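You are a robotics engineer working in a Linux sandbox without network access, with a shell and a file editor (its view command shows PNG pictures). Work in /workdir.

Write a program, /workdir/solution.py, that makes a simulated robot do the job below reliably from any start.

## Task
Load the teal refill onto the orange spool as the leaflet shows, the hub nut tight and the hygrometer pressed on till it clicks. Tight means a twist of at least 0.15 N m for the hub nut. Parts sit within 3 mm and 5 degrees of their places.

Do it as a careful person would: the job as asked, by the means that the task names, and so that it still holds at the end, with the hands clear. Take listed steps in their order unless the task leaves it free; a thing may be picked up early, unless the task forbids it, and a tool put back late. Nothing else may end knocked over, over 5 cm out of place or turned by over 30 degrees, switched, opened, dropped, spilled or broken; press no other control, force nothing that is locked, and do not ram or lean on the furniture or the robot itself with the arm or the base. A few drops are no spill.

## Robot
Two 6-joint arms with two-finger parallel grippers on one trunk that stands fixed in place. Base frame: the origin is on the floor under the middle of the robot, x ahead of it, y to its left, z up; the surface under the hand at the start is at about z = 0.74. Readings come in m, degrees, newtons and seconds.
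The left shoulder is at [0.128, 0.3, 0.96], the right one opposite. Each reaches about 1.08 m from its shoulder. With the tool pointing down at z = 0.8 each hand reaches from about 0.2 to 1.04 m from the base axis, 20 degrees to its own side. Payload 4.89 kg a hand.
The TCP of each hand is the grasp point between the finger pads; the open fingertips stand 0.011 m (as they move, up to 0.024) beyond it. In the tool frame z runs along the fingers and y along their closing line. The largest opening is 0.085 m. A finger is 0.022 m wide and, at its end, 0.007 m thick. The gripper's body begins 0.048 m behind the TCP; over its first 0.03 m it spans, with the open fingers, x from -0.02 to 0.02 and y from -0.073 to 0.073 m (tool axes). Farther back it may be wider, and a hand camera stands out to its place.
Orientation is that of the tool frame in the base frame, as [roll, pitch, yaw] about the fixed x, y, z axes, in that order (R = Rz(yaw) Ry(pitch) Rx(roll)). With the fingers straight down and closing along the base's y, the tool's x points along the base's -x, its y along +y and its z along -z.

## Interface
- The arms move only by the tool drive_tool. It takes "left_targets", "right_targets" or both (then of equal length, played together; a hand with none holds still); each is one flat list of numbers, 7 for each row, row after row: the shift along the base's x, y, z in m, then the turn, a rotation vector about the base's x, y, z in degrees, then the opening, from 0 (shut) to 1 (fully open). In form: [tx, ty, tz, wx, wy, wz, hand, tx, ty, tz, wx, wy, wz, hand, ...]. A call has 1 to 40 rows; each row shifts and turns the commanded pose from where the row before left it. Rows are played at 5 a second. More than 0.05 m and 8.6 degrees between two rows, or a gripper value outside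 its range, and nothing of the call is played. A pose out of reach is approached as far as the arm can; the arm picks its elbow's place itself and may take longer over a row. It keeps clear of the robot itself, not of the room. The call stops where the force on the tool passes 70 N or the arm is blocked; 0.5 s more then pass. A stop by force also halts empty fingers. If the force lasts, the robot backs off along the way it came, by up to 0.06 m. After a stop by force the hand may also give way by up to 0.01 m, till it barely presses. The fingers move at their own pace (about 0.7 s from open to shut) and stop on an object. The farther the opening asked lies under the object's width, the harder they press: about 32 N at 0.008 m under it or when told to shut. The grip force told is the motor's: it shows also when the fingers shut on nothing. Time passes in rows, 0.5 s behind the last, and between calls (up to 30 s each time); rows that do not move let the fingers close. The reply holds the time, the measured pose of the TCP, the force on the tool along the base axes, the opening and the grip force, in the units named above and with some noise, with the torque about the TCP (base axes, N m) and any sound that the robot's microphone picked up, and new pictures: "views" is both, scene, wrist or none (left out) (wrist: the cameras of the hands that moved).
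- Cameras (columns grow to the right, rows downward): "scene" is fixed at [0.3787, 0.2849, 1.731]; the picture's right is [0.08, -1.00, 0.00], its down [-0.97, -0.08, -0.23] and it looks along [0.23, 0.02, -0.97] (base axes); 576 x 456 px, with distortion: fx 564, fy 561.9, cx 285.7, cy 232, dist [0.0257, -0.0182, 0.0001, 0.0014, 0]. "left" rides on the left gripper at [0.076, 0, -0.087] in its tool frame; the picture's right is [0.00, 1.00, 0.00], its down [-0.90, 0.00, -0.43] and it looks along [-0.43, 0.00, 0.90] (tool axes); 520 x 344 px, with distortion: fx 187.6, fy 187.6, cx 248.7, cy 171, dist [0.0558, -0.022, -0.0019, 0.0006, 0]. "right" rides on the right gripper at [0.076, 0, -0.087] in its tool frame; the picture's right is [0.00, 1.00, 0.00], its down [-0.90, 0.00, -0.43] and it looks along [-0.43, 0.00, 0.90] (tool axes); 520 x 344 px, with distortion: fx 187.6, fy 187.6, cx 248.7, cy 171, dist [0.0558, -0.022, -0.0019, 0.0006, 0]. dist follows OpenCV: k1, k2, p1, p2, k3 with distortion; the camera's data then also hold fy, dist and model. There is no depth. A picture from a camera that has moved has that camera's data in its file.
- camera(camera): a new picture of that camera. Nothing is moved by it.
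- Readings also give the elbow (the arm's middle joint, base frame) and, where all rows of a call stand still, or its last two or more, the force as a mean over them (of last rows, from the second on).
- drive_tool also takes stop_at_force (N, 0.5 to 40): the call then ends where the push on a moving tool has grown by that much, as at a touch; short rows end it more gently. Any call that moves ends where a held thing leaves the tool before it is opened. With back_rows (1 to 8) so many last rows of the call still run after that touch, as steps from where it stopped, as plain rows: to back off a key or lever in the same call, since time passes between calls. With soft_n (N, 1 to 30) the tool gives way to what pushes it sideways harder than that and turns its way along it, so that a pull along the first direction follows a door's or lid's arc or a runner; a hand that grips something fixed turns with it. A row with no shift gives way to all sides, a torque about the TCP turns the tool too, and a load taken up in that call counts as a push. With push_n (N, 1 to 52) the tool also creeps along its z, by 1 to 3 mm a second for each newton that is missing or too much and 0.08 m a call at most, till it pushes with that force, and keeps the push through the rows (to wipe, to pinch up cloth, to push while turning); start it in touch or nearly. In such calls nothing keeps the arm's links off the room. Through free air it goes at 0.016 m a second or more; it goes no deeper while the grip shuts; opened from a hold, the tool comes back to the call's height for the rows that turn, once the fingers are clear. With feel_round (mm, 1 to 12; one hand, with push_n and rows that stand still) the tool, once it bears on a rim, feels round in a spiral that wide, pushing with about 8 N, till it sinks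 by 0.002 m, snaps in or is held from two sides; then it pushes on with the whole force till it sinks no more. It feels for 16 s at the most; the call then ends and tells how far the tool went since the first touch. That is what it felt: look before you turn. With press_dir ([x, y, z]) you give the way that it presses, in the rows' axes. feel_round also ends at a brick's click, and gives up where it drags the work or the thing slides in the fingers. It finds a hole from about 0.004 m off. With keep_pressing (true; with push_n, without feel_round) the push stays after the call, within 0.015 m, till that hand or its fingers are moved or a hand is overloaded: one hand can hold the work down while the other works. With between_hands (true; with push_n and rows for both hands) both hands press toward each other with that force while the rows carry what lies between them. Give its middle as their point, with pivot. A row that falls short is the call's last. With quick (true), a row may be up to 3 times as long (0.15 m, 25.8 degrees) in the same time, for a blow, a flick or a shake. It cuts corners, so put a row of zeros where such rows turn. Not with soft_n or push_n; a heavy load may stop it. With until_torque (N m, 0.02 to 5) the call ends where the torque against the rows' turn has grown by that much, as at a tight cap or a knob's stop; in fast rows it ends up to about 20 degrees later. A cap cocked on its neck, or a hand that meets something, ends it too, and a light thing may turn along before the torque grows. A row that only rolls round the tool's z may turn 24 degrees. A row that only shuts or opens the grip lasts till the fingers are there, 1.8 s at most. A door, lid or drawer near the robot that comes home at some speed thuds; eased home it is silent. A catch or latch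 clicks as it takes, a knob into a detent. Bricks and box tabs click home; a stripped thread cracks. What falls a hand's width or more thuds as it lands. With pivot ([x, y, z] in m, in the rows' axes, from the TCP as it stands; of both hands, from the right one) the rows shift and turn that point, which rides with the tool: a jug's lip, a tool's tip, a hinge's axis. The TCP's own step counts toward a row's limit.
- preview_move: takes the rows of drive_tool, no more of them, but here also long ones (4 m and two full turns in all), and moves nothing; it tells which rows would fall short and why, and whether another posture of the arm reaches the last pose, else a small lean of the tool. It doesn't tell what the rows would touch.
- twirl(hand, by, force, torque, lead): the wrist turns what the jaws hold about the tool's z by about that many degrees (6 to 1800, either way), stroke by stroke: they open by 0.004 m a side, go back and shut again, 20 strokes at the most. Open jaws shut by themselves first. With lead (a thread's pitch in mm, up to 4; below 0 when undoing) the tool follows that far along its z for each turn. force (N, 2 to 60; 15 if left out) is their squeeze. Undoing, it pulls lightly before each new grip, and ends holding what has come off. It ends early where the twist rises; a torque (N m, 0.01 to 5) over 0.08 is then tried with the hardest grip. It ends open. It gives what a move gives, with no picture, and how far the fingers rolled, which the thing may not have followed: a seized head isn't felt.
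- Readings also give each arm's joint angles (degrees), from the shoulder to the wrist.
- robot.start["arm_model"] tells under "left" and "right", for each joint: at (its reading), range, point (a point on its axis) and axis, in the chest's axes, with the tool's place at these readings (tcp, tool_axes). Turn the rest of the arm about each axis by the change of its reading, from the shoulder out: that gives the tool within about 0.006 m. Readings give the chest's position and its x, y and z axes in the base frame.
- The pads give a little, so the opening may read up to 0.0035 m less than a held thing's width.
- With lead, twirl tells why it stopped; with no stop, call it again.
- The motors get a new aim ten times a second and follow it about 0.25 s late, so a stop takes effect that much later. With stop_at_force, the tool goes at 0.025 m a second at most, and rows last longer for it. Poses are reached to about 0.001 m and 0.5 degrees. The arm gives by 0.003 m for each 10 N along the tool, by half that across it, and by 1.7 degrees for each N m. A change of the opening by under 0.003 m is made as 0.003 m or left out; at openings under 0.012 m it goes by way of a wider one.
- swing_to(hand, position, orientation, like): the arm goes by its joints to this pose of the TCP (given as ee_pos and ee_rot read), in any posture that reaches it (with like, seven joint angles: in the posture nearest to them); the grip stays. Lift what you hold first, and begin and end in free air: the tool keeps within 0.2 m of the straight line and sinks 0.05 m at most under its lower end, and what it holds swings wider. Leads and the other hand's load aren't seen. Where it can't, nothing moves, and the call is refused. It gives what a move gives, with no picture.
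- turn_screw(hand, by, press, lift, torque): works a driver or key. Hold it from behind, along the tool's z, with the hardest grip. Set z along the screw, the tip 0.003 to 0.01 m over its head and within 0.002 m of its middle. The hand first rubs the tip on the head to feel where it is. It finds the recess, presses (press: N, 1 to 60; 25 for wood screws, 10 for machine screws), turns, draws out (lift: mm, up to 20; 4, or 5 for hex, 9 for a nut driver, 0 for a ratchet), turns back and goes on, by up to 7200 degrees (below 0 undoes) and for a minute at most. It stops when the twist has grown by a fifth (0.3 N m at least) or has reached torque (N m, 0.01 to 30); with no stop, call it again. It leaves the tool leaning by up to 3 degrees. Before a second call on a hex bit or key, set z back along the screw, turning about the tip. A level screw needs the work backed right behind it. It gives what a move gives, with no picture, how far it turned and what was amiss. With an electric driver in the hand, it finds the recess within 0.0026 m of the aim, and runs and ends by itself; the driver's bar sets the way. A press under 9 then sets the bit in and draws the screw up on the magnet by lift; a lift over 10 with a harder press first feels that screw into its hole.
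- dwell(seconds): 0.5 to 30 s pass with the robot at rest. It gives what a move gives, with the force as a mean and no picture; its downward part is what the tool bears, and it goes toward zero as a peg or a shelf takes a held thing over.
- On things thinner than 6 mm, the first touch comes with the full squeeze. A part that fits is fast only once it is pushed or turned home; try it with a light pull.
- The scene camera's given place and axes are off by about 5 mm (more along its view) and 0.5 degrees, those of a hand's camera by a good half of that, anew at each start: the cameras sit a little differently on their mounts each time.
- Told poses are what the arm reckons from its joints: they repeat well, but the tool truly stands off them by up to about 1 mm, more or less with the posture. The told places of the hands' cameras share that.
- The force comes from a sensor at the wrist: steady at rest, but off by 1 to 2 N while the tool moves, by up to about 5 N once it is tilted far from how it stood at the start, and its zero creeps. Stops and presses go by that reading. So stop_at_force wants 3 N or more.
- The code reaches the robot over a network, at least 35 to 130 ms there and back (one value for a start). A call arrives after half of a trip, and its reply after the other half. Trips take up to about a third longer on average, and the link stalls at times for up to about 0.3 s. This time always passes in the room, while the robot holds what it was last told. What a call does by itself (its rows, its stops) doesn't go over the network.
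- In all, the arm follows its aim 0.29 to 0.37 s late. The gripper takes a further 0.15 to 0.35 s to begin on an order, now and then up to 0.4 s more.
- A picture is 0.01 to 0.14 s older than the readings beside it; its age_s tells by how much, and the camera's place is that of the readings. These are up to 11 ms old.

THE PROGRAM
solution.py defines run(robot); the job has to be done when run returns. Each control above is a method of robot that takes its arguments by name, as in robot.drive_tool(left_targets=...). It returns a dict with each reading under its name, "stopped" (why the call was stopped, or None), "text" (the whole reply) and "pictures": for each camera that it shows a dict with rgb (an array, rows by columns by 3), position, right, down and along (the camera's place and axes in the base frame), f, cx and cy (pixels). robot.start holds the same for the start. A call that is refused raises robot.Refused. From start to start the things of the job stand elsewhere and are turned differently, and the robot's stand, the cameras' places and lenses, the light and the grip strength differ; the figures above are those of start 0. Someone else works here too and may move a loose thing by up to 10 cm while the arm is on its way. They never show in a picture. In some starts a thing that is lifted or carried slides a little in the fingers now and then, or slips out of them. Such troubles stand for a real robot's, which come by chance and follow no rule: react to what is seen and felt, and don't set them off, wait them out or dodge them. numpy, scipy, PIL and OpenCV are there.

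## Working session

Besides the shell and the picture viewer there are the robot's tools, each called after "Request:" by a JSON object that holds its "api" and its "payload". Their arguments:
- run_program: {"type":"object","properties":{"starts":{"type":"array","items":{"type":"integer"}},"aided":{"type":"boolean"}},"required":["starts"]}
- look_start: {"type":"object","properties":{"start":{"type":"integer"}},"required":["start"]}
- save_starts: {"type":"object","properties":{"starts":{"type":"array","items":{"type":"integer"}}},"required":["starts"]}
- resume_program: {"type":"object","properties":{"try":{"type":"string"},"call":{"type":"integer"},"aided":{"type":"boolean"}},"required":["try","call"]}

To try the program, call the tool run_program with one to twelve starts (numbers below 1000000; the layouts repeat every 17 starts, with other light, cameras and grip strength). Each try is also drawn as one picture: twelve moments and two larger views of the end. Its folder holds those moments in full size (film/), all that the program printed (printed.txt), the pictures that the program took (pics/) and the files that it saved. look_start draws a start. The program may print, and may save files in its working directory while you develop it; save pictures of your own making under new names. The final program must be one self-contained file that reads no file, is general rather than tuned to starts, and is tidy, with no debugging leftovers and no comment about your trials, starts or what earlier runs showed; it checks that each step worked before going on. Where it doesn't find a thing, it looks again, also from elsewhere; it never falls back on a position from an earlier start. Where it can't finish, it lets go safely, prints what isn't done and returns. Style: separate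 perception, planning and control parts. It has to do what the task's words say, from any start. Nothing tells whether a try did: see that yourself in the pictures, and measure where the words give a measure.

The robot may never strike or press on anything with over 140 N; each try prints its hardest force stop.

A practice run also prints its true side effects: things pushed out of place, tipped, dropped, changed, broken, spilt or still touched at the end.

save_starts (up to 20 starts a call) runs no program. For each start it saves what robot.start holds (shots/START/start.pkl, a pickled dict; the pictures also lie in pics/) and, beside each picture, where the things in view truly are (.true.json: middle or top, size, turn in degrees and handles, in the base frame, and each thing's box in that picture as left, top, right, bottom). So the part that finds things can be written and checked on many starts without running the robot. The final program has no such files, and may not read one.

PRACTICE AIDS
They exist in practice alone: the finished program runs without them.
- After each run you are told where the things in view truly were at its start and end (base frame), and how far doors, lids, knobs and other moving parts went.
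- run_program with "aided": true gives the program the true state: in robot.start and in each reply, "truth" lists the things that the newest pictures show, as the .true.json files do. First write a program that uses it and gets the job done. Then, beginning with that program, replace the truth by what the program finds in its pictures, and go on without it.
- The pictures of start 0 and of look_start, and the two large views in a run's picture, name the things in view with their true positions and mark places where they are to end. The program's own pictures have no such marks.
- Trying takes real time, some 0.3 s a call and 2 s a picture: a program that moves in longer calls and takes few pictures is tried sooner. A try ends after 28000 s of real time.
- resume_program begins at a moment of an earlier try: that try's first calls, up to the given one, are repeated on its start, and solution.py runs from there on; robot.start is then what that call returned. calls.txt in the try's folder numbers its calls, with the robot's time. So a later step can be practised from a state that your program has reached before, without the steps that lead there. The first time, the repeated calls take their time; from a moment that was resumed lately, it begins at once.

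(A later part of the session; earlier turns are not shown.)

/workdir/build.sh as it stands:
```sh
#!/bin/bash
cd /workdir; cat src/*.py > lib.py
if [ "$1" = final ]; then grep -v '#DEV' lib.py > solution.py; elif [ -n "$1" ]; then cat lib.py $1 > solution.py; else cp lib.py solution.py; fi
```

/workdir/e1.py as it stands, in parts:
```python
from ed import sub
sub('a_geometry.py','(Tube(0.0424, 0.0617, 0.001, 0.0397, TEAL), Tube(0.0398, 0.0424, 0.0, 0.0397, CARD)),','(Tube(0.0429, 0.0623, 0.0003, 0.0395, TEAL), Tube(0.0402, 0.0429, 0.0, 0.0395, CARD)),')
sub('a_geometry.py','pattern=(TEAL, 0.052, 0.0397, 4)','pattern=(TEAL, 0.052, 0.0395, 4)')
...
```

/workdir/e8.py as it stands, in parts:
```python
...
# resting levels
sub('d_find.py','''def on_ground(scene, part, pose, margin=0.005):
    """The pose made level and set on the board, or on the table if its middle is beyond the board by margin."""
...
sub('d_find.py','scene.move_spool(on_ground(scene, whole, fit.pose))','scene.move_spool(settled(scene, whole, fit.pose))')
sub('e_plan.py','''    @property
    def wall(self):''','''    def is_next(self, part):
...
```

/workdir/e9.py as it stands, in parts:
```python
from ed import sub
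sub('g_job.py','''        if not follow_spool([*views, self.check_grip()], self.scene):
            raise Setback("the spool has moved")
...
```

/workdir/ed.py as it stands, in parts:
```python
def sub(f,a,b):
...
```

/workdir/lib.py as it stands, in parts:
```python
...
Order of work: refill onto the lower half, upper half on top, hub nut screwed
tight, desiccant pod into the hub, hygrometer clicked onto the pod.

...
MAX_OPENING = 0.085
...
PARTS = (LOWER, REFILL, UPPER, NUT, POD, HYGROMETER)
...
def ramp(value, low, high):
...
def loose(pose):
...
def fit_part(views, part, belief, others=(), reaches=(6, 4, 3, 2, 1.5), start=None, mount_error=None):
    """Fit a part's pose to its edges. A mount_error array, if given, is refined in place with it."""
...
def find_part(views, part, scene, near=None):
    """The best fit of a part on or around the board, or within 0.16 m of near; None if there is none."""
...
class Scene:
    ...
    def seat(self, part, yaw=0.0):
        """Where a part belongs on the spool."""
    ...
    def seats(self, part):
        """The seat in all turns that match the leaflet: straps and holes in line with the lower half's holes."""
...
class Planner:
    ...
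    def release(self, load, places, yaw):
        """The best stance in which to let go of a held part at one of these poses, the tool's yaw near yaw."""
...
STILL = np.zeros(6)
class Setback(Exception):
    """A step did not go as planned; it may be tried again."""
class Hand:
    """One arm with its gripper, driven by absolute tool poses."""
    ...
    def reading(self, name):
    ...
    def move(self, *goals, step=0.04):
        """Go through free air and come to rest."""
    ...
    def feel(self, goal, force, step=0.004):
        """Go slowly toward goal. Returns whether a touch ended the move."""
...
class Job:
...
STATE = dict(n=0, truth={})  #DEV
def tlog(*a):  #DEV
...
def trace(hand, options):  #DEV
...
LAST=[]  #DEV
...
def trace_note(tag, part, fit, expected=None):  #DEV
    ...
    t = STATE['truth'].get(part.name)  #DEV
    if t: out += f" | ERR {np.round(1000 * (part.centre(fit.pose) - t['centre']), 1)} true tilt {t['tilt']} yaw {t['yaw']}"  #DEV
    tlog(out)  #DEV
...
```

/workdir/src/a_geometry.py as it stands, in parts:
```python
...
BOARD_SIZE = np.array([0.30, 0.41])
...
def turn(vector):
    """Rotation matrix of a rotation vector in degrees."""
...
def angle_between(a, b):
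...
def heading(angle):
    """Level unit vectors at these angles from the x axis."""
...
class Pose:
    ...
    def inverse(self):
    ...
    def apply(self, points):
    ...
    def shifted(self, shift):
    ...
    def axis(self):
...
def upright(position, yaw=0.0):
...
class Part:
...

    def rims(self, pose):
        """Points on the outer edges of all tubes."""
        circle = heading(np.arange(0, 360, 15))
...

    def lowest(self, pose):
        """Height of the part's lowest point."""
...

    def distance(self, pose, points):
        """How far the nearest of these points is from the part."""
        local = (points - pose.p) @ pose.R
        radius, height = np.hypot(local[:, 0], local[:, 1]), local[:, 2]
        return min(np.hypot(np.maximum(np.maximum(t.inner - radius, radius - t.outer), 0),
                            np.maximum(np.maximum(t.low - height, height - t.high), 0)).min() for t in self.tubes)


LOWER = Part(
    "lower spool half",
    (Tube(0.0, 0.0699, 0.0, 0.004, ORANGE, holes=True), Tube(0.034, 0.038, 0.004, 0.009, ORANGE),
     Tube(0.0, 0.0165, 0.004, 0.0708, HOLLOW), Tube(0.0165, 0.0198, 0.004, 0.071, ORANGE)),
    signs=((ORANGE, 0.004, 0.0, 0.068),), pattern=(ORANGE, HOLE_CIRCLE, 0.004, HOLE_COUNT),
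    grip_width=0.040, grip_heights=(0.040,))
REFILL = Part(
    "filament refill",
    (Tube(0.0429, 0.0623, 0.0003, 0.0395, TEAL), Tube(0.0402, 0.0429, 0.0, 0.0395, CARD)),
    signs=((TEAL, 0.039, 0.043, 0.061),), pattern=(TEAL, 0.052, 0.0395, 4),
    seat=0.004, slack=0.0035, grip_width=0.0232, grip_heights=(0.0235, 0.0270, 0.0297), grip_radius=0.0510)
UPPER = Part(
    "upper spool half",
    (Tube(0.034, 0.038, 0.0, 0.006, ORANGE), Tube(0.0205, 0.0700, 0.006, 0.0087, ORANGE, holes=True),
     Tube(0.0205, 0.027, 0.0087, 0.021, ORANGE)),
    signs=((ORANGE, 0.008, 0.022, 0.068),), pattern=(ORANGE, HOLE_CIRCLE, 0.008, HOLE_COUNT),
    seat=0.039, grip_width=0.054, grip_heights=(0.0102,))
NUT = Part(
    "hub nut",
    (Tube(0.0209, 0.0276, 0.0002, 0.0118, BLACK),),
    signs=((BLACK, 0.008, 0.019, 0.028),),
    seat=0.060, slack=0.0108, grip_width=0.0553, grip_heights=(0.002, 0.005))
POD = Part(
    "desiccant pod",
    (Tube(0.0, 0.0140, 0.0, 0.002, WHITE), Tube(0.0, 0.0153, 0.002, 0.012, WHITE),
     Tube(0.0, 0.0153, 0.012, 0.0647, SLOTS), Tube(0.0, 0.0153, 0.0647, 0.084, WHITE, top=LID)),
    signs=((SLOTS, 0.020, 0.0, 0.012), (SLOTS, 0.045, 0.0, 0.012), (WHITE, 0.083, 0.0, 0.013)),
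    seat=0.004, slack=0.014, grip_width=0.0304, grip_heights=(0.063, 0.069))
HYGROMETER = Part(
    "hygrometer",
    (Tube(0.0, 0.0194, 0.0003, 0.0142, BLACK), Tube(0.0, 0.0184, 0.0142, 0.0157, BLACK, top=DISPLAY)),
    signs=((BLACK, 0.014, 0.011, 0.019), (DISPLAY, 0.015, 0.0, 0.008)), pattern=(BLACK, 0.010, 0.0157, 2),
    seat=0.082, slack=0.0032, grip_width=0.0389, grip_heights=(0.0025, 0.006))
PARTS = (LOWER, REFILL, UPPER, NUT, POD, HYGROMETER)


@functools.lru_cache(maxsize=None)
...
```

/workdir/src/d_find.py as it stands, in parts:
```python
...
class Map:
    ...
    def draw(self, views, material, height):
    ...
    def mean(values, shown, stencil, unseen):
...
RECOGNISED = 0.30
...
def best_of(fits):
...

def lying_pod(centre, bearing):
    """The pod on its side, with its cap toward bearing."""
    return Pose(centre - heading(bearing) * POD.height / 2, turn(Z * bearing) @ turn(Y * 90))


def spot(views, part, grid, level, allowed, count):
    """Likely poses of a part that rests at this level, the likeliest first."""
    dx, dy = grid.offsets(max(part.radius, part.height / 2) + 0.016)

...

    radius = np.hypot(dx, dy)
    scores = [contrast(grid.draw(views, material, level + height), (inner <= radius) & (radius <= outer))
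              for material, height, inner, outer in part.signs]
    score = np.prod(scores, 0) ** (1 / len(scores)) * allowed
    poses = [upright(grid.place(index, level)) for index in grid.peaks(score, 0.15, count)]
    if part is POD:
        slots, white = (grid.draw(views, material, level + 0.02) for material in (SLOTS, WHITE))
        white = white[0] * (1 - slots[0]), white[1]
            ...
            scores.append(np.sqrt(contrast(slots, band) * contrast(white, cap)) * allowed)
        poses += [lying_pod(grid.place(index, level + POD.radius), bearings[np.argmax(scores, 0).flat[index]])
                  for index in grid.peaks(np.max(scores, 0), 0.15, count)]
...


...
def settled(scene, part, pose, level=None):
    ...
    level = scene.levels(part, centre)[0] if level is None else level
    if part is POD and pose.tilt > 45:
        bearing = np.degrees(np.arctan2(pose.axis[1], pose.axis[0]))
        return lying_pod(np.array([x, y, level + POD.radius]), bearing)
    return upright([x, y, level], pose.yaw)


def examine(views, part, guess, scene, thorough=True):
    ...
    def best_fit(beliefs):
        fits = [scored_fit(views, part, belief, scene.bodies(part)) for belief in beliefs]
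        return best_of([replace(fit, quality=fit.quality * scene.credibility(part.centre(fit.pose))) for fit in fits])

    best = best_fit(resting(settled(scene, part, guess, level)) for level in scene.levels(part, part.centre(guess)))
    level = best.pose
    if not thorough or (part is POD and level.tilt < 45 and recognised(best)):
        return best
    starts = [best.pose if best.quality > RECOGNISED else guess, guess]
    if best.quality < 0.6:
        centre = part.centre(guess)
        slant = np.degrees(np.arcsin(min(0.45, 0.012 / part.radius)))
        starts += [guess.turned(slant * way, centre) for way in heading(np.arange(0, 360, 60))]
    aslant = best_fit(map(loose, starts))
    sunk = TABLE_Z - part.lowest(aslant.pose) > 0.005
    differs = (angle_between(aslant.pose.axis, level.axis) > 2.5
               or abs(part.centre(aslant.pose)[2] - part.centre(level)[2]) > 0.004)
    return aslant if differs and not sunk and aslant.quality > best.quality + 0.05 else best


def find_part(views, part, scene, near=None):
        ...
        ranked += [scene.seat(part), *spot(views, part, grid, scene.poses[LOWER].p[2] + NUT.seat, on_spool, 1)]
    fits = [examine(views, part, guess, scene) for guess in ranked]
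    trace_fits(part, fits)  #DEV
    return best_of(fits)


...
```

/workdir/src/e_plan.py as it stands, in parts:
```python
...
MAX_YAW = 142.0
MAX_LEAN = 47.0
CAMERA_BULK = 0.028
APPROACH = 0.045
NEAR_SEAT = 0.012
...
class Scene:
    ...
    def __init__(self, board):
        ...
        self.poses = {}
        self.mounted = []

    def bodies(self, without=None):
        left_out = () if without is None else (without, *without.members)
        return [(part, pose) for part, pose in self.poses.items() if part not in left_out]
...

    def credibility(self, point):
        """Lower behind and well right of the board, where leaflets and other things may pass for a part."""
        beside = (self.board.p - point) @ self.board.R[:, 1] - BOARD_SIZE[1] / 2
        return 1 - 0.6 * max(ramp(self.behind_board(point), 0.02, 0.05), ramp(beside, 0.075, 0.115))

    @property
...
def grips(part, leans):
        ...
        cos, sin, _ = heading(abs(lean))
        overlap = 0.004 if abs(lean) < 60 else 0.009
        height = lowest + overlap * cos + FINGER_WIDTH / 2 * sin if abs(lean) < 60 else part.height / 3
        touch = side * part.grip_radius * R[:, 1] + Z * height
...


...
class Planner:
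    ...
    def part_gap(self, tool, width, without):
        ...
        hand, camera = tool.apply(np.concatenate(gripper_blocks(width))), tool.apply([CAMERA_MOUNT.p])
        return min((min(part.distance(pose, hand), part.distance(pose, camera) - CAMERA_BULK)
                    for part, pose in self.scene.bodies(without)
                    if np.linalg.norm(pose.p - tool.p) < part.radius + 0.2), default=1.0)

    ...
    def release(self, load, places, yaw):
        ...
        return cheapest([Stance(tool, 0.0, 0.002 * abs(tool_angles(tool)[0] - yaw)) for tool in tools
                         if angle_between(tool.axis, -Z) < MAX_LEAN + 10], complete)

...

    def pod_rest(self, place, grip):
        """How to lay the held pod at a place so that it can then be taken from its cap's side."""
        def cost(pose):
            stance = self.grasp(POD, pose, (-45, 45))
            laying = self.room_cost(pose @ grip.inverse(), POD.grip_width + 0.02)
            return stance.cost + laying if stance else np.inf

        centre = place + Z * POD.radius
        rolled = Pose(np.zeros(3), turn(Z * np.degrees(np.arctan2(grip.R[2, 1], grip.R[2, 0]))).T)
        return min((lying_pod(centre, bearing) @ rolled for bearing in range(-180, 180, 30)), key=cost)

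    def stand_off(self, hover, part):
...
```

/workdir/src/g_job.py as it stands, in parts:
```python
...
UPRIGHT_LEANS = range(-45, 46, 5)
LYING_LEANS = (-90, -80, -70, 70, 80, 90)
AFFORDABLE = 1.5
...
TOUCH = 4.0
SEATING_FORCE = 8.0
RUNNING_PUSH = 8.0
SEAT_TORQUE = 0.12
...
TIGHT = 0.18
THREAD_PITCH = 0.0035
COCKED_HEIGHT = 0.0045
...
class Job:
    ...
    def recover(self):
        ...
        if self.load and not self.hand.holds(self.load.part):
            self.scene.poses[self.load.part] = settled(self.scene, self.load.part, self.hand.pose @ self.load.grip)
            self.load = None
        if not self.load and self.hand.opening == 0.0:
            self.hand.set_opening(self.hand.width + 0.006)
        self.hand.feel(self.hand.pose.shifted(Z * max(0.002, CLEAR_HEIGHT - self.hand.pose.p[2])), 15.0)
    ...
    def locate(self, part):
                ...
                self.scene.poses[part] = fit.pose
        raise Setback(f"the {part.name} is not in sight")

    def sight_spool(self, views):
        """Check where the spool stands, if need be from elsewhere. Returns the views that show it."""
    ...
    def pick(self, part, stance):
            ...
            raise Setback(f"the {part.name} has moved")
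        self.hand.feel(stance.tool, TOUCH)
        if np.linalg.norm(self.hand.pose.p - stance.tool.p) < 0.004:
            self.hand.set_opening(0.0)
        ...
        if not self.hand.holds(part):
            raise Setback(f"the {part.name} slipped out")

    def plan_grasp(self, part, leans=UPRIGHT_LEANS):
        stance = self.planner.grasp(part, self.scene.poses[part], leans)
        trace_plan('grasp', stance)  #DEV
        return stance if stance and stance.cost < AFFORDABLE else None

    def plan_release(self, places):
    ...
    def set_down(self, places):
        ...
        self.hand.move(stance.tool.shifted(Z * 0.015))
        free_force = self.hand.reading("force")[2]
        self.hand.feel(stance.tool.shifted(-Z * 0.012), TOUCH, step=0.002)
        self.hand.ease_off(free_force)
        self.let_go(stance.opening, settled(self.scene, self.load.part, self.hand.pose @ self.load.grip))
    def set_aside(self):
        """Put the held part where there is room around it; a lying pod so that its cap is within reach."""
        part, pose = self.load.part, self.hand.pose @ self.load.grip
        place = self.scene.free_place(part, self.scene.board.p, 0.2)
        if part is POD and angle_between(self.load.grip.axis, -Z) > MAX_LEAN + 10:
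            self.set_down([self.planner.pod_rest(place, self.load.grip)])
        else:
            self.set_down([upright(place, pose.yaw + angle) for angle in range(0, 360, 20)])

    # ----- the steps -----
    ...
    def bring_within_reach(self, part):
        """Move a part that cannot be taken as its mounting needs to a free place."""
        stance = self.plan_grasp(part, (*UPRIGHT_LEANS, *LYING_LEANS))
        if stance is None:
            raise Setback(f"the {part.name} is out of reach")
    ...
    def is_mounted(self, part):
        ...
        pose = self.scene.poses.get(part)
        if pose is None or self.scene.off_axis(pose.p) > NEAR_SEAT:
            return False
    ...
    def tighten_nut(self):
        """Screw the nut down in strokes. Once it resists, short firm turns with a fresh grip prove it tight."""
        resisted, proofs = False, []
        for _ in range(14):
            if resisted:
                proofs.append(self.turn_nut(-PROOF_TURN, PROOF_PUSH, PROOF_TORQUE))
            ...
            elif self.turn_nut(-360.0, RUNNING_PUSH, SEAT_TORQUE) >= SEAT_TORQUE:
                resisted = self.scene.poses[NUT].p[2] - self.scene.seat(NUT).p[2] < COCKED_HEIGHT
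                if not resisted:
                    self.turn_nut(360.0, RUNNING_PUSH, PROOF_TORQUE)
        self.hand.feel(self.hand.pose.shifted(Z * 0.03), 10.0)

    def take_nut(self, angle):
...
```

View /workdir/v/x.png

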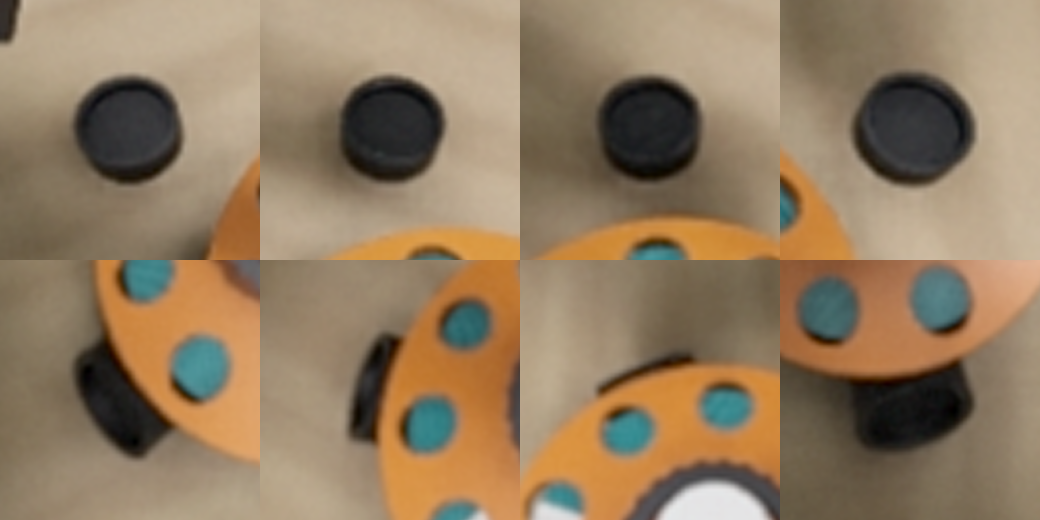

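```bash
cd /workdir && for s in 63 68; do echo == $s; sed -n "/DROP desic/,/DROP hygro/p" runs/021_start$s/trace.txt | grep -B4 "left the tool" | sed 's/true tilt/tt/; s/desiccant //; s/stopped in.*/SLIP/' | cut -c1-150; done;  sed -n "/DROP desic/,/DROP hygro/p" runs/021_start68/trace.txt | grep -v "^    " | sed 's/true tilt/tt/; s/desiccant //; s/stopped in.*/SLIP/' | cut -c1-150 | head -24
```

```text
== 63
    585.8 l [0.6951, 0.3694, 0.81] y-0 l45.0 F [1.6, 0.0, 1.3] T -0.01 w 0.0549 0.1 
    589.1 l [0.728, 0.3692, 0.7784] y1 l45.2 F [1.5, 0.3, 1.3] T -0.05 w 0.0549 0.0 {'stop_at_force': 4.0}
    590.7 l [0.728, 0.3692, 0.7785] y0 l45.3 F [1.6, 0.1, 1.2] T -0.06 w 0.0308 38.5 
    592.8 l [0.7277, 0.3692, 0.7982] y0 l45.2 F [1.6, 0.5, 0.3] T -0.08 w 0.0308 38.6 
    594.4 l [0.7279, 0.3692, 0.9256] y0 l45.2 F [1.9, -0.4, 1.0] T 0.02 w 0.0 30.1  SLIP
--
grasp [0.7883 0.3281 0.7783] y-55 l46 o0.054 c0.60
    719.4 l [0.7998, 0.2977, 0.8093] y-56 l46.0 F [-1.0, -0.1, 0.2] T -0.1 w 0.0542 0.1 
    722.6 l [0.7877, 0.3277, 0.7781] y-55 l46.0 F [-1.5, 0.1, 0.0] T -0.13 w 0.0542 0.0 {'stop_at_force': 4.0}
    724.3 l [0.7877, 0.3276, 0.7782] y-55 l46.0 F [-1.4, -0.2, 0.0] T -0.15 w 0.0308 38.7 
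    726.2 l [0.7886, 0.3273, 0.8023] y-55 l46.2 F [-2.0, 0.6, 6.8] T -0.09 w 0.0 29.3  SLIP
== 68
    600.5 l [0.734, 0.3353, 0.8102] y-30 l45.0 F [0.5, -0.6, 1.7] T 0.01 w 0.0543 0.0 
    603.8 l [0.7078, 0.3516, 0.7779] y-30 l45.0 F [0.6, -0.6, 1.9] T 0.02 w 0.0543 0.0 {'stop_at_force': 4.0}
    605.4 l [0.7078, 0.3515, 0.7778] y-30 l45.0 F [0.9, -0.5, 1.9] T 0.03 w 0.0299 38.5 
    607.5 l [0.7077, 0.3514, 0.7982] y-30 l44.9 F [0.5, -1.0, 0.7] T -0.04 w 0.0299 39.4 
    609.8 l [0.6867, 0.3392, 0.9428] y-25 l32.6 F [0.7, -0.5, 1.3] T 0.01 w 0.0 28.5  heard: thud SLIP
--
    645.2 l [0.7261, 0.3378, 0.811] y-30 l44.9 F [0.5, -0.8, 2.1] T -0.01 w 0.0543 0.1 
    648.5 l [0.6997, 0.3533, 0.7789] y-30 l44.9 F [0.6, -0.8, 2.1] T 0.0 w 0.0543 0.1 {'stop_at_force': 4.0}
    650.1 l [0.6994, 0.3537, 0.7781] y-30 l45.1 F [1.0, -1.0, 2.1] T 0.02 w 0.0304 38.6 
    652.2 l [0.6998, 0.3535, 0.7986] y-30 l45.0 F [0.7, -1.1, 0.9] T -0.05 w 0.0304 38.7 
    653.9 l [0.6997, 0.3533, 0.9382] y-30 l44.8 F [0.3, -0.9, 1.9] T -0.04 w 0.0 28.4  heard: thud SLIP
DROP pod
[63] locate pod q0.20 n261 c[0.7101 0.2671 0.7646] tilt 92.7 yaw -97 | ERR [-17.9  41.1   0.6] tt 90 yaw -157.0
[63] near pod q0.83 n129 c[0.7275 0.2266 0.7636] tilt 91.0 yaw -64 | ERR [-0.5  0.6 -0.4] tt 90 yaw -157.0
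[65] locate pod q0.88 n261 c[0.7277 0.2271 0.7643] tilt 90.0 yaw -67 | ERR [-0.3  1.1  0.3] tt 90 yaw -157.0
[67] locate pod q0.83 n515 c[0.7278 0.227  0.7642] tilt 90.0 yaw -67 | ERR [-0.2  1.   0.2] tt 90 yaw -157.0
grasp [0.7458 0.185  0.7783] y-67 l45 o0.054 c4.04
grasp [0.7223 0.2399 0.7792] y-67 l0 o0.054 c0.07
release [0.6571 0.3799 0.7793] y-30 l0 o0.050 c0.07
[69] held pod q0.74 n114 c[0.6701 0.3731 0.789 ] tilt 90.0 yaw -30 vs exp [ 1.5 -0.6  0.1] 0.1 firm/slid 0.74/0.84 | ERR [0.1 0.1 0. ] tt 90 yaw -120.
release [0.6556 0.3804 0.7793] y-30 l0 o0.050 c0.00
[71] locate pod q0.88 n257 c[0.6673 0.374  0.7642] tilt 90.0 yaw -30 | ERR [-0.7  1.   0.2] tt 90 yaw -120.0
[73] locate pod q0.84 n507 c[0.6675 0.3738 0.7642] tilt 90.0 yaw -30 | ERR [-0.5  0.8  0.2] tt 90 yaw -120.0
grasp [0.7071 0.3509 0.7783] y-30 l45 o0.054 c1.03
[76] locate pod q0.08 n253 c[0.6517 0.3624 0.7643] tilt 90.0 yaw -29 | ERR [ -8.3 -13.6   0.3] tt 90 yaw -120.0
[76] near pod q0.92 n122 c[0.6593 0.3766 0.7643] tilt 90.0 yaw -30 | ERR [-0.7  0.6  0.3] tt 90 yaw -120.0
[78] locate pod q0.90 n255 c[0.6594 0.3767 0.7643] tilt 90.0 yaw -30 | ERR [-0.6  0.7  0.3] tt 90 yaw -120.0
[80] locate pod q0.84 n508 c[0.6596 0.3766 0.7642] tilt 90.0 yaw -30 | ERR [-0.4  0.6  0.2] tt 90 yaw -120.0
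grasp [0.6993 0.3537 0.7784] y-30 l45 o0.054 c0.76
[83] locate pod q0.85 n240 c[0.6576 0.3811 0.7642] tilt 90.0 yaw -30 | ERR [-0.4  1.1  0.2] tt 90 yaw -120.0
[85] locate pod q0.84 n494 c[0.6578 0.3812 0.7642] tilt 90.0 yaw -30 | ERR [-0.2  1.2  0.2] tt 90 yaw -120.0
grasp [0.6976 0.3584 0.7784] y-30 l45 o0.054 c0.72
[87] held pod q0.77 n150 c[0.583  0.274  0.8997] tilt 0.1 yaw 3 vs exp [-0.2 -0.1 -0.3] 0.1 firm/slid 0.77/0.78 | ERR [-0.  -0.  -0.3] tt 0 yaw -102.0
[87] spool lower spool half q0.58 n312 c[0.588  0.225  0.7845] tilt 0.0 yaw -27 | ERR [0.  1.  0.5] tt 0 yaw 82.0
release [0.5742 0.2243 0.8416] y3 l45 o0.050 c0.00
```

```bash
cd /workdir && cat ed.py && cat > e10.py <<'E'
from ed import sub
# ---- geometry
sub('a_geometry.py','''    def rims(self, pose):
''','''    def flipped(self, pose):
        """The same place with top and foot exchanged."""
        return pose.turned(180.0 * pose.R[:, 0], self.centre(pose))

    def lying(self, centre, bearing):
        """The part on its side, with its top toward bearing."""
        return Pose(centre - heading(bearing) * self.height / 2, turn(Z * bearing) @ turn(Y * 90))

    def rims(self, pose):
''')
sub('a_geometry.py','''    def distance(self, pose, points):
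        """How far the nearest of these points is from the part."""
        local = (points - pose.p) @ pose.R
        radius, height = np.hypot(local[:, 0], local[:, 1]), local[:, 2]
        return min(np.hypot(np.maximum(np.maximum(t.inner - radius, radius - t.outer), 0),
                            np.maximum(np.maximum(t.low - height, height - t.high), 0)).min() for t in self.tubes)
''','''    def core(self, pose):
        """Points well inside the part's thickest tube."""
        tube = max(self.tubes, key=lambda t: (t.outer ** 2 - t.inner ** 2) * (t.high - t.low))
        circle = (tube.inner + tube.outer) / 2 * heading(np.arange(0, 360, 15))
        return pose.apply(circle + Z * (tube.low + tube.high) / 2)

    def distances(self, pose, points):
        """How far points are from the part; zero inside it."""
        local = (points - pose.p) @ pose.R
        radius, height = np.hypot(local[:, 0], local[:, 1]), local[:, 2]
        return np.min([np.hypot(np.maximum(np.maximum(t.inner - radius, radius - t.outer), 0),
                                np.maximum(np.maximum(t.low - height, height - t.high), 0)) for t in self.tubes], 0)
''')
sub('a_geometry.py','''PARTS = (LOWER, REFILL, UPPER, NUT, POD, HYGROMETER)
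''','''PARTS = (LOWER, REFILL, UPPER, NUT, POD, HYGROMETER)
SMALL_PARTS = (NUT, POD, HYGROMETER)  # these may land any way up when they fall
''')
# ---- perception
sub('d_find.py','''def lying_pod(centre, bearing):
    """The pod on its side, with its cap toward bearing."""
    return Pose(centre - heading(bearing) * POD.height / 2, turn(Z * bearing) @ turn(Y * 90))


def spot(views, part, grid, level, allowed, count):
    """Likely poses of a part that rests at this level, the likeliest first."""
''','''def spot(views, part, grid, level, allowed, count, any_way_up=False):
    """Likely poses of a part that rests at this level, the likeliest first."""
''')
sub('d_find.py','''    radius = np.hypot(dx, dy)
    scores = [contrast(grid.draw(views, material, level + height), (inner <= radius) & (radius <= outer))
              for material, height, inner, outer in part.signs]
''','''    radius = np.hypot(dx, dy)
    signs = ((part.tubes[0].material, 0.015, 0.0, 0.016),) if any_way_up else part.signs
    scores = [contrast(grid.draw(views, material, level + height), (inner <= radius) & (radius <= outer))
              for material, height, inner, outer in signs]
''')
sub('d_find.py','''    if part is POD:
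        slots, white''','''    if part is POD and not any_way_up:
        slots, white''')
sub('d_find.py','poses += [lying_pod(grid','poses += [POD.lying(grid')
sub('d_find.py','''    if part is POD and pose.tilt > 45:
        bearing = np.degrees(np.arctan2(pose.axis[1], pose.axis[0]))
        return lying_pod(np.array([x, y, level + POD.radius]), bearing)
    return upright([x, y, level], pose.yaw)
''','''    standing = upright([x, y, level], pose.yaw)
    if part not in SMALL_PARTS or pose.tilt < 45:
        return standing
    if pose.tilt > 135:
        return part.flipped(standing)
    return part.lying(np.array([x, y, level + part.radius]), np.degrees(np.arctan2(pose.axis[1], pose.axis[0])))


def tumbled(views, part, pose, others):
    """The likeliest of all the ways in which a fallen part may lie at the place of a level pose."""
    poses = []
    for tilt, count in ((0, 1), (30, 8), (60, 12), (90, 16), (120, 12), (150, 8), (180, 1)):
        for way in heading(np.arange(count) * 360 / count):
            start = upright(part.centre(pose) - Z * part.height / 2).turned(tilt * way, part.centre(pose))
            start = start.shifted(Z * (part.lowest(pose) - part.lowest(start)))
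            poses.append(fit_part(views, part, loose(start), others, (8, 5, 3)))
    return [fit.pose for fit in sorted(poses, key=lambda fit: -fit.quality * min(1.0, fit.count / 40))[:6]]
''')
sub('d_find.py','''        return best_of([replace(fit, quality=fit.quality * scene.credibility(part.centre(fit.pose))) for fit in fits])
''','''        return best_of([replace(fit, quality=fit.quality * scene.credibility(part, fit.pose)) for fit in fits])
''')
sub('d_find.py','''    if not thorough or (part is POD and level.tilt < 45 and recognised(best)):
        return best
    starts = [best.pose if best.quality > RECOGNISED else guess, guess]
    if best.quality < 0.6:
        centre''','''    if not thorough or (part is POD and part not in scene.fallen and level.tilt < 45 and recognised(best)):
        return best
    starts = [best.pose if best.quality > RECOGNISED else guess, guess]
    if best.quality < 0.6 and part in scene.fallen:
        starts += tumbled(views, part, level, scene.bodies(part))
    elif best.quality < 0.6:
        centre''')
sub('d_find.py','''    aslant = best_fit(map(loose, starts))
''','''    aslant = best_fit(map(loose, starts))
    if part is NUT and aslant.pose.axis @ guess.axis < 0:  # its two faces look alike
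        aslant.pose = part.flipped(aslant.pose)
    elif part is not NUT and part in scene.fallen:
        aslant = best_of([aslant, best_fit([loose(part.flipped(aslant.pose))])])
''')
sub('d_find.py','''    fits = [examine(views, part, guess, scene) for guess in ranked]
''','''    if part in scene.fallen:
        ranked += spot(views, part, grid, scene.board.p[2], allowed, 3, any_way_up=True)
    fits = [examine(views, part, guess, scene) for guess in ranked]
''')
# ---- planning
sub('e_plan.py','''        self.mounted = []

''','''        self.mounted = []
        self.fallen = set()  # small parts that may lie any way up

''')
sub('e_plan.py','''    def credibility(self, point):
        """Lower behind and well right of the board, where leaflets and other things may pass for a part."""
        beside = (self.board.p - point) @ self.board.R[:, 1] - BOARD_SIZE[1] / 2
        return 1 - 0.6 * max(ramp(self.behind_board(point), 0.02, 0.05), ramp(beside, 0.075, 0.115))
''','''    def credibility(self, part, pose):
        """Lower where other things may pass for a part: behind and well right of the board, and inside the spool."""
        point = part.centre(pose)
        beside = (self.board.p - point) @ self.board.R[:, 1] - BOARD_SIZE[1] / 2
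        doubts = [ramp(self.behind_board(point), 0.02, 0.05), ramp(beside, 0.075, 0.115)]
        if part in self.fallen and self.mounted and not self.is_seated(part, pose):
            whole, place = self.spool
            doubts.append(ramp(np.mean(whole.distances(place, part.core(pose)) == 0), 0.05, 0.25))
        return 1 - 0.6 * max(doubts)
''')
sub('e_plan.py','''        overlap = 0.004 if abs(lean) < 60 else 0.009
''','''        overlap = 0.004 if abs(lean) < (40 if part in (NUT, HYGROMETER) else 60) else 0.009
''')
sub('e_plan.py','''        return min((min(part.distance(pose, hand), part.distance(pose, camera) - CAMERA_BULK)
''','''        return min((min(part.distances(pose, hand).min(), part.distances(pose, camera)[0] - CAMERA_BULK)
''')
sub('e_plan.py','''    def pod_rest(self, place, grip):
        """How to lay the held pod at a place so that it can then be taken from its cap's side."""
        def cost(pose):
            stance = self.grasp(POD, pose, (-45, 45))
            laying = self.room_cost(pose @ grip.inverse(), POD.grip_width + 0.02)
            return stance.cost + laying if stance else np.inf

        centre = place + Z * POD.radius
        rolled = Pose(np.zeros(3), turn(Z * np.degrees(np.arctan2(grip.R[2, 1], grip.R[2, 0]))).T)
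        return min((lying_pod(centre, bearing) @ rolled for bearing in range(-180, 180, 30)), key=cost)
''','''    def side_rest(self, load, place):
        """How to lay a held part on its side at a place so that it can then be taken from its top."""
        def cost(pose):
            stance = self.grasp(part, pose, (-45, 45))
            laying = self.room_cost(pose @ grip.inverse(), part.grip_width + 0.02)
            return stance.cost + laying if stance else np.inf

        part, grip = load.part, load.grip
        rolled = Pose(np.zeros(3), turn(Z * np.degrees(np.arctan2(grip.R[2, 1], grip.R[2, 0]))).T)
        return min((part.lying(place + Z * part.radius, bearing) @ rolled for bearing in range(-180, 180, 30)), key=cost)
''')
# ---- job
sub('g_job.py','''            self.scene.poses[self.load.part] = settled(self.scene, self.load.part, self.hand.pose @ self.load.grip)
            self.load = None
''','''            self.scene.poses[self.load.part] = settled(self.scene, self.load.part, self.hand.pose @ self.load.grip)
            self.scene.fallen |= {self.load.part}.intersection(SMALL_PARTS)
            self.load = None
''')
sub('g_job.py','''        raise Setback(f"the {part.name} is not in sight")

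    def sight_spool''','''        self.scene.fallen |= {part}.intersection(SMALL_PARTS)
        raise Setback(f"the {part.name} is not in sight")

    def sight_spool''')
sub('g_job.py','''    def plan_grasp(self, part, leans=UPRIGHT_LEANS):
        stance = self.planner.grasp(part, self.scene.poses[part], leans)
''','''    def plan_grasp(self, part, leans=UPRIGHT_LEANS, by_foot=False):
        pose = self.scene.poses[part]
        stance = self.planner.grasp(part, part.flipped(pose) if by_foot else pose, leans)
''')
sub('g_job.py','''        """Put the held part where there is room around it; a lying pod so that its cap is within reach."""
        part, pose = self.load.part, self.hand.pose @ self.load.grip
        place = self.scene.free_place(part, self.scene.board.p, 0.2)
        if part is POD and angle_between(self.load.grip.axis, -Z) > MAX_LEAN + 10:
            self.set_down([self.planner.pod_rest(place, self.load.grip)])
        else:
            self.set_down([upright(place, pose.yaw + angle) for angle in range(0, 360, 20)])
''','''        """Put the held part where there is room around it, as nearly upright as the grip allows."""
        part, slant = self.load.part, angle_between(self.load.grip.axis, -Z)
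        place = self.scene.free_place(part, self.scene.board.p, 0.2)
        places = [upright(place, yaw) for yaw in range(0, 360, 20)]
        if part in SMALL_PARTS and slant > 90 + MAX_RELEASE_LEAN:
            places = [part.flipped(pose) for pose in places]
        elif part in SMALL_PARTS and slant > MAX_RELEASE_LEAN:
            places = [self.planner.side_rest(self.load, place)]
        self.set_down(places)
''')
sub('e_plan.py','MAX_LEAN = 47.0\n','MAX_LEAN = 47.0\nMAX_RELEASE_LEAN = 57.0\n')
sub('e_plan.py','< MAX_LEAN + 10]','< MAX_RELEASE_LEAN]')
sub('g_job.py','''        """Move a part that cannot be taken as its mounting needs to a free place."""
        stance = self.plan_grasp(part, (*UPRIGHT_LEANS, *LYING_LEANS))
''','''        """Move a part that cannot be taken as its mounting needs to a free place; if upside down, onto its side."""
        by_foot = self.scene.poses[part].tilt > 90
        stance = self.plan_grasp(part, SIDE_LEANS, by_foot) or self.plan_grasp(part, UPRIGHT_LEANS, by_foot)
''')
sub('g_job.py','LYING_LEANS = (-90, -80, -70, 70, 80, 90)','SIDE_LEANS = (-90, -80, -70, -45, 45, 70, 80, 90)')
sub('g_job.py','''        if pose is None or self.scene.off_axis(pose.p) > NEAR_SEAT:''','''        if pose is None or self.scene.off_axis(pose.p) > NEAR_SEAT or pose.tilt > 90:''')
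E
python e10.py && ./build.sh && python -c "import lib"
```

```text
def sub(f,a,b):
    f='/workdir/src/'+f; s=open(f).read(); assert s.count(a)==1,(f,a,s.count(a)); open(f,'w').write(s.replace(a,b))
```

```bash
cd /workdir && grep '^stroke' runs/021_start57/trace.txt | awk '{print $4}' | sort | uniq -c | tr '\n' ' '; grep '^stroke' runs/021_start53/trace.txt | awk '{print $4}' | sort | uniq -c | tr '\n' ' '; cat > t34.py <<'E'
import glob,re,collections,numpy as np
out=collections.defaultdict(list)
for f in glob.glob('runs/0[12][0-9]_*/trace.txt'):
    L=open(f).read().split('\n')
    for i,l in enumerate(L):
        if l.startswith('grasp [') and i+5<len(L):
            rows=[x for x in L[i+1:i+6] if x.startswith('    ')]
            if len(rows)<4 or 'stop_at_force' not in rows[1]: continue
            g=lambda x:(float(re.search(r'F \[.*?, .*?, (.*?)\]',x)[1]),float(re.search(r' w ([\d.]+)',x)[1]))
            f0,_=g(rows[0]); f1,w=g(rows[3])
            if w>0.01: out[round(w*1000/2)*2].append(round(f0-f1,1))
for k in sorted(out): print(k,len(out[k]),np.percentile(out[k],[0,5,50,95,100]))
E
python t34.py
```

```text
      1 T0.00       2 T0.02       3 T0.03       9 T0.04      17 T0.05      29 T0.06      38 T0.07      17 T0.08       9 T0.09       5 T0.10       5 T0.11      35 T0.12       7 T0.13       4 T0.14       1 T0.15      16 T0.05      30 T0.06      31 T0.07      19 T0.08      15 T0.09      15 T0.10       7 T0.11      31 T0.12       9 T0.13       7 T0.14       1 T0.15       1 T0.16 16 1 [0.5 0.5 0.5 0.5 0.5]
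22 3 [3.   3.07 3.7  4.15 4.2 ]
24 67 [2.2  2.6  3.1  4.04 5.2 ]
30 77 [0.   0.38 1.   1.62 2.9 ]
34 1 [0.6 0.6 0.6 0.6 0.6]
36 2 [-0.2   -0.145  0.35   0.845  0.9  ]
38 59 [-2.4  0.   0.8  1.5  1.6]
40 8 [0.8   0.905 1.3   2.05  2.4  ]
42 1 [5.6 5.6 5.6 5.6 5.6]
50 2 [-0.4   -0.345  0.15   0.645  0.7  ]
54 73 [0.1  0.46 1.1  1.8  2.5 ]
56 65 [-0.2   0.1   0.7   1.48  1.7 ]
60 1 [-0.3 -0.3 -0.3 -0.3 -0.3]
62 2 [-0.1   -0.095 -0.05  -0.005  0.   ]
84 3 [-0.8  -0.66  0.6   1.14  1.2 ]
86 18 [-0.7   -0.445  0.4    1.     1.   ]
```

```bash
cd /workdir && cat > e11.py <<'E'
from ed import sub
sub('g_job.py','''        self.hand.feel(stance.tool, TOUCH)
        if np.linalg.norm''','''        free_force = self.hand.reading("force")[2]
        self.hand.feel(stance.tool, TOUCH)
        if np.linalg.norm''')
sub('g_job.py','''            raise Setback(f"the {part.name} slipped out")
''','''            raise Setback(f"the {part.name} slipped out")
        if part in SMALL_PARTS and free_force - self.hand.reading("force")[2] > SPOOL_COMES_ALONG:
            self.load = None
            self.planner.failed.append(stance.tool)
            self.hand.move(stance.tool, step=0.005)
            raise Setback(f"what was lifted is too heavy for the {part.name}")
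''')
sub('g_job.py','SEATING_FORCE = 8.0\n','SPOOL_COMES_ALONG = 3.8\nSEATING_FORCE = 8.0\n')
sub('g_job.py','''                resisted = self.scene.poses[NUT].p[2] - self.scene.seat(NUT).p[2] < COCKED_HEIGHT
                if not resisted:
                    self.turn_nut(360.0, RUNNING_PUSH, PROOF_TORQUE)
        self.hand.feel(self.hand.pose.shifted(Z * 0.03), 10.0)
''','''                resisted = is_down()
                if not resisted:
                    self.turn_nut(360.0, RUNNING_PUSH, PROOF_TORQUE)
        self.hand.feel(self.hand.pose.shifted(Z * 0.03), 10.0)
        if NUT not in self.fastened and is_down():
            self.scene.poses[NUT] = NUT.flipped(self.scene.poses[NUT])
            raise Setback("the hub nut does not take the thread this way up")
''')
sub('g_job.py','''        resisted, proofs = False, []
        for _ in range(14):
''','''        def is_down():
            return self.scene.poses[NUT].p[2] - self.scene.seat(NUT).p[2] < COCKED_HEIGHT

        resisted, proofs = False, []
        for _ in range(MAX_STROKES):
''')
sub('g_job.py','THREAD_PITCH = ','MAX_STROKES = 12\nTHREAD_PITCH = ')
E
python e11.py && ./build.sh && cat > t35.py <<'E'
# offline: t35.py run part n1,n2 [guess: truth|near] -> examine / find_part with the part marked as fallen
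from vis import *
import sys,time
byname={p.name.split()[-1]:p for p in PARTS}
for a in sys.argv[1:]:
    run,pn,ns=a.split(':'); part=byname[pn]; J=[job_view(run,n) for n in ns.split(',')]
    views=[j[0] for j in J]; sc=J[-1][1]; T={}
    for j in J: T.update(j[3])
    t=T[part.name]; sc.poses.pop(part,None); sc.fallen={part}
    if part in sc.mounted: sc.mounted.remove(part)
    t0=time.time(); f=find_part(views,part,sc,near=np.array(t['centre'])+[0.03,0.02,0])
    print(a,'true tilt',t['tilt'],f'{time.time()-t0:.1f}s')
    for g in LAST: print('    ',f'q{g.quality:.2f} n{g.count} tilt {g.pose.tilt:.0f}',np.round(1000*(part.centre(g.pose)-t['centre']),1))
E
python t35.py 021_start64:hygrometer:67 021_start64:hygrometer:66,67 021_start68:hygrometer:97,98,99,100 021_start68:hygrometer:100  021_start66:pod:50,51 021_start66:pod:50,51,52,53 021_start66:pod:49
```

```text
021_start64:hygrometer:67 true tilt 180 17.1s
     q0.21 n40 tilt 23 [135.7  55.5   0.3]
     q0.22 n44 tilt 128 [154.1 102.9   5.5]
     q0.24 n29 tilt 123 [-116.9  -64.7   88.4]
     q0.16 n62 tilt 0 [-112.4  -57.9   81.8]
     q0.95 n48 tilt 178 [ 2.2  0.4 -3.7]
     q0.00 n45 tilt 0 [-89.5 -52.9  47.5]
     q0.07 n51 tilt 0 [161.6  94.2  -9.1]
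021_start64:hygrometer:66,67 true tilt 180 29.6s
     q0.23 n68 tilt 129 [155.9 105.3   3.9]
     q0.19 n50 tilt 128 [152.1  78.2   8. ]
     q0.20 n40 tilt 90 [-118.6  -58.    89.2]
     q0.17 n116 tilt 0 [-113.   -56.7   81.8]
     q0.94 n97 tilt 180 [ 1.4  0.1 -2.4]
     q0.15 n25 tilt 79 [-97.5 -66.2  55.6]
     q0.17 n128 tilt 145 [-33.3 -11.2  54.1]
021_start68:hygrometer:97,98,99,100 true tilt 122 63.7s
     q0.12 n185 tilt 0 [ 17.5 -71.8  69.8]
     q0.58 n110 tilt 128 [ 0.8 -1.5  1.9]
     q0.14 n192 tilt 0 [ 18.5 -75.6  69.8]
     q0.14 n210 tilt 0 [ 19.9 -71.   69.8]
     q0.61 n111 tilt 124 [ 0.5 -0.2  0.7]
     q0.00 n319 tilt 0 [ 87.6 -60.4  35.6]
     q0.00 n322 tilt 0 [ 69.2 -26.3  35.6]
021_start68:hygrometer:100 true tilt 122 14.8s
     q0.18 n62 tilt 0 [ 16.6 -76.   69.8]
     q0.25 n54 tilt 104 [ 8.4 -5.3 42.8]
     q0.17 n62 tilt 0 [ 18.2 -76.8  69.8]
     q0.22 n41 tilt 27 [ 21.  -65.1  78.4]
     q0.73 n34 tilt 121 [-0.2  1.3 -5.3]
     q0.00 n0 tilt 0 [ 23.  -74.4  35.5]
     q0.05 n61 tilt 90 [ 58.8 -38.5  47. ]
021_start66:pod:50,51 true tilt 131 47.5s
     q0.83 n266 tilt 132 [-1.4 -0.1  1.3]
     q0.83 n261 tilt 132 [-1.4 -0.1  1.5]
     q0.00 n50 tilt 0 [-56.  -87.8   7. ]
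     q0.09 n138 tilt 125 [-75.6 -83.3  48.6]
     q0.17 n117 tilt 28 [ -52.7 -127.7   46.9]
     q0.05 n135 tilt 0 [-11.6 -27.1   3. ]
     q0.03 n214 tilt 0 [13.2 24.3  3. ]
     q0.01 n139 tilt 0 [-100.   -14.1    3. ]
021_start66:pod:50,51,52,53 true tilt 131 90.4s
     q0.76 n520 tilt 131 [-1.3 -0.4  0.3]
     q0.77 n510 tilt 131 [-1.3 -0.3  0.4]
     q0.07 n43 tilt 118 [-56.3 -81.3   4.6]
     q0.06 n246 tilt 0 [ -43.3 -103.3   50.7]
     q0.18 n185 tilt 52 [ -49.7 -130.4   30.7]
     q0.36 n389 tilt 158 [ 1.4 12.9 15.9]
     q0.01 n315 tilt 0 [-101.2  -15.3   -6. ]
     q0.14 n290 tilt 0 [-12.8 -23.7   3. ]
021_start66:pod:49 true tilt 131 26.3s
     q0.25 n90 tilt 92 [-23.9 -51.   20.8]
     q0.59 n94 tilt 131 [-0.3 -0.1 -0.4]
     q0.00 n33 tilt 0 [-61.1 -89.6   7. ]
     q0.02 n50 tilt 0 [-118.9  -74.4   50.7]
     q0.25 n83 tilt 90 [-22.8 -57.4  24. ]
     q0.59 n94 tilt 131 [-0.5 -0.2 -0.1]
     q0.59 n94 tilt 131 [-0.4 -0.2 -0.2]
     q0.20 n40 tilt 0 [-104.7  -17.5    3. ]
```

```bash
cd /workdir && cat > inject.py <<'E'


def run(robot, _run=run):
    rng = np.random.default_rng(int(abs(robot.start["pictures"]["scene"]["position"][0]) * 1e6) + SEED)
    left = {part: [int(rng.integers(*s)) for s in SPAN[part.name]] for part in PARTS[1:] if part.name in SPAN}
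    drive, insert = Hand.drive, Job.insert
    armed = []

    def inserting(self, part):
        armed[:] = [part] if self.planner.release(self.load, self.scene.seats(part), 0.0) else []
        try:
            return insert(self, part)
        finally:
            armed.clear()

    def dropping(self, rows, **options):
        job = STATE['job']; rows = list(rows)
        part = job.load.part if job.load else None
        if part not in armed or not left.get(part) or 'push_n' in options or self.opening != 0.0:
            return drive(self, rows, **options)
        moving = [i for i, r in enumerate(rows) if np.any(r)]
        if left[part][0] >= len(moving):
            left[part][0] -= len(moving)
            return drive(self, rows, **options)
        k = moving[left[part].pop(0)]
        flat = [v for i, r in enumerate(rows[:k + 4] + [STILL] * 2) for v in (*map(float, r), 0.0 if i < k else (part.grip_width + 0.008) / MAX_OPENING)]
        self.reply = robot.drive_tool(left_targets=flat[:280], **options)
        self.opening = part.grip_width + 0.008; drive(self, [STILL] * 3)
        self.opening = 0.0; drive(self, [STILL] * 2)
        r = robot.camera(camera='scene'); r2 = robot.camera(camera='left')
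        t = [t for t in (r.get('truth') or []) + (r2.get('truth') or []) if t['name'] == part.name]
        print('DROP', part.name, t and (t[0]['centre'], t[0]['tilt']))
        tlog('DROP', part.name, t and (t[0]['centre'], t[0]['tilt']))
        raise Setback('inj')
    Hand.drive, Job.insert = dropping, inserting
    _run(robot)


SEED = 2
ATTEMPTS = 24
SPAN = {"hub nut": [(2, 12), (2, 20)], "desiccant pod": [(2, 16)], "hygrometer": [(2, 10), (2, 16)]}
E
./build.sh inject.py && python -c "import solution"
```

```text
(no output)
```

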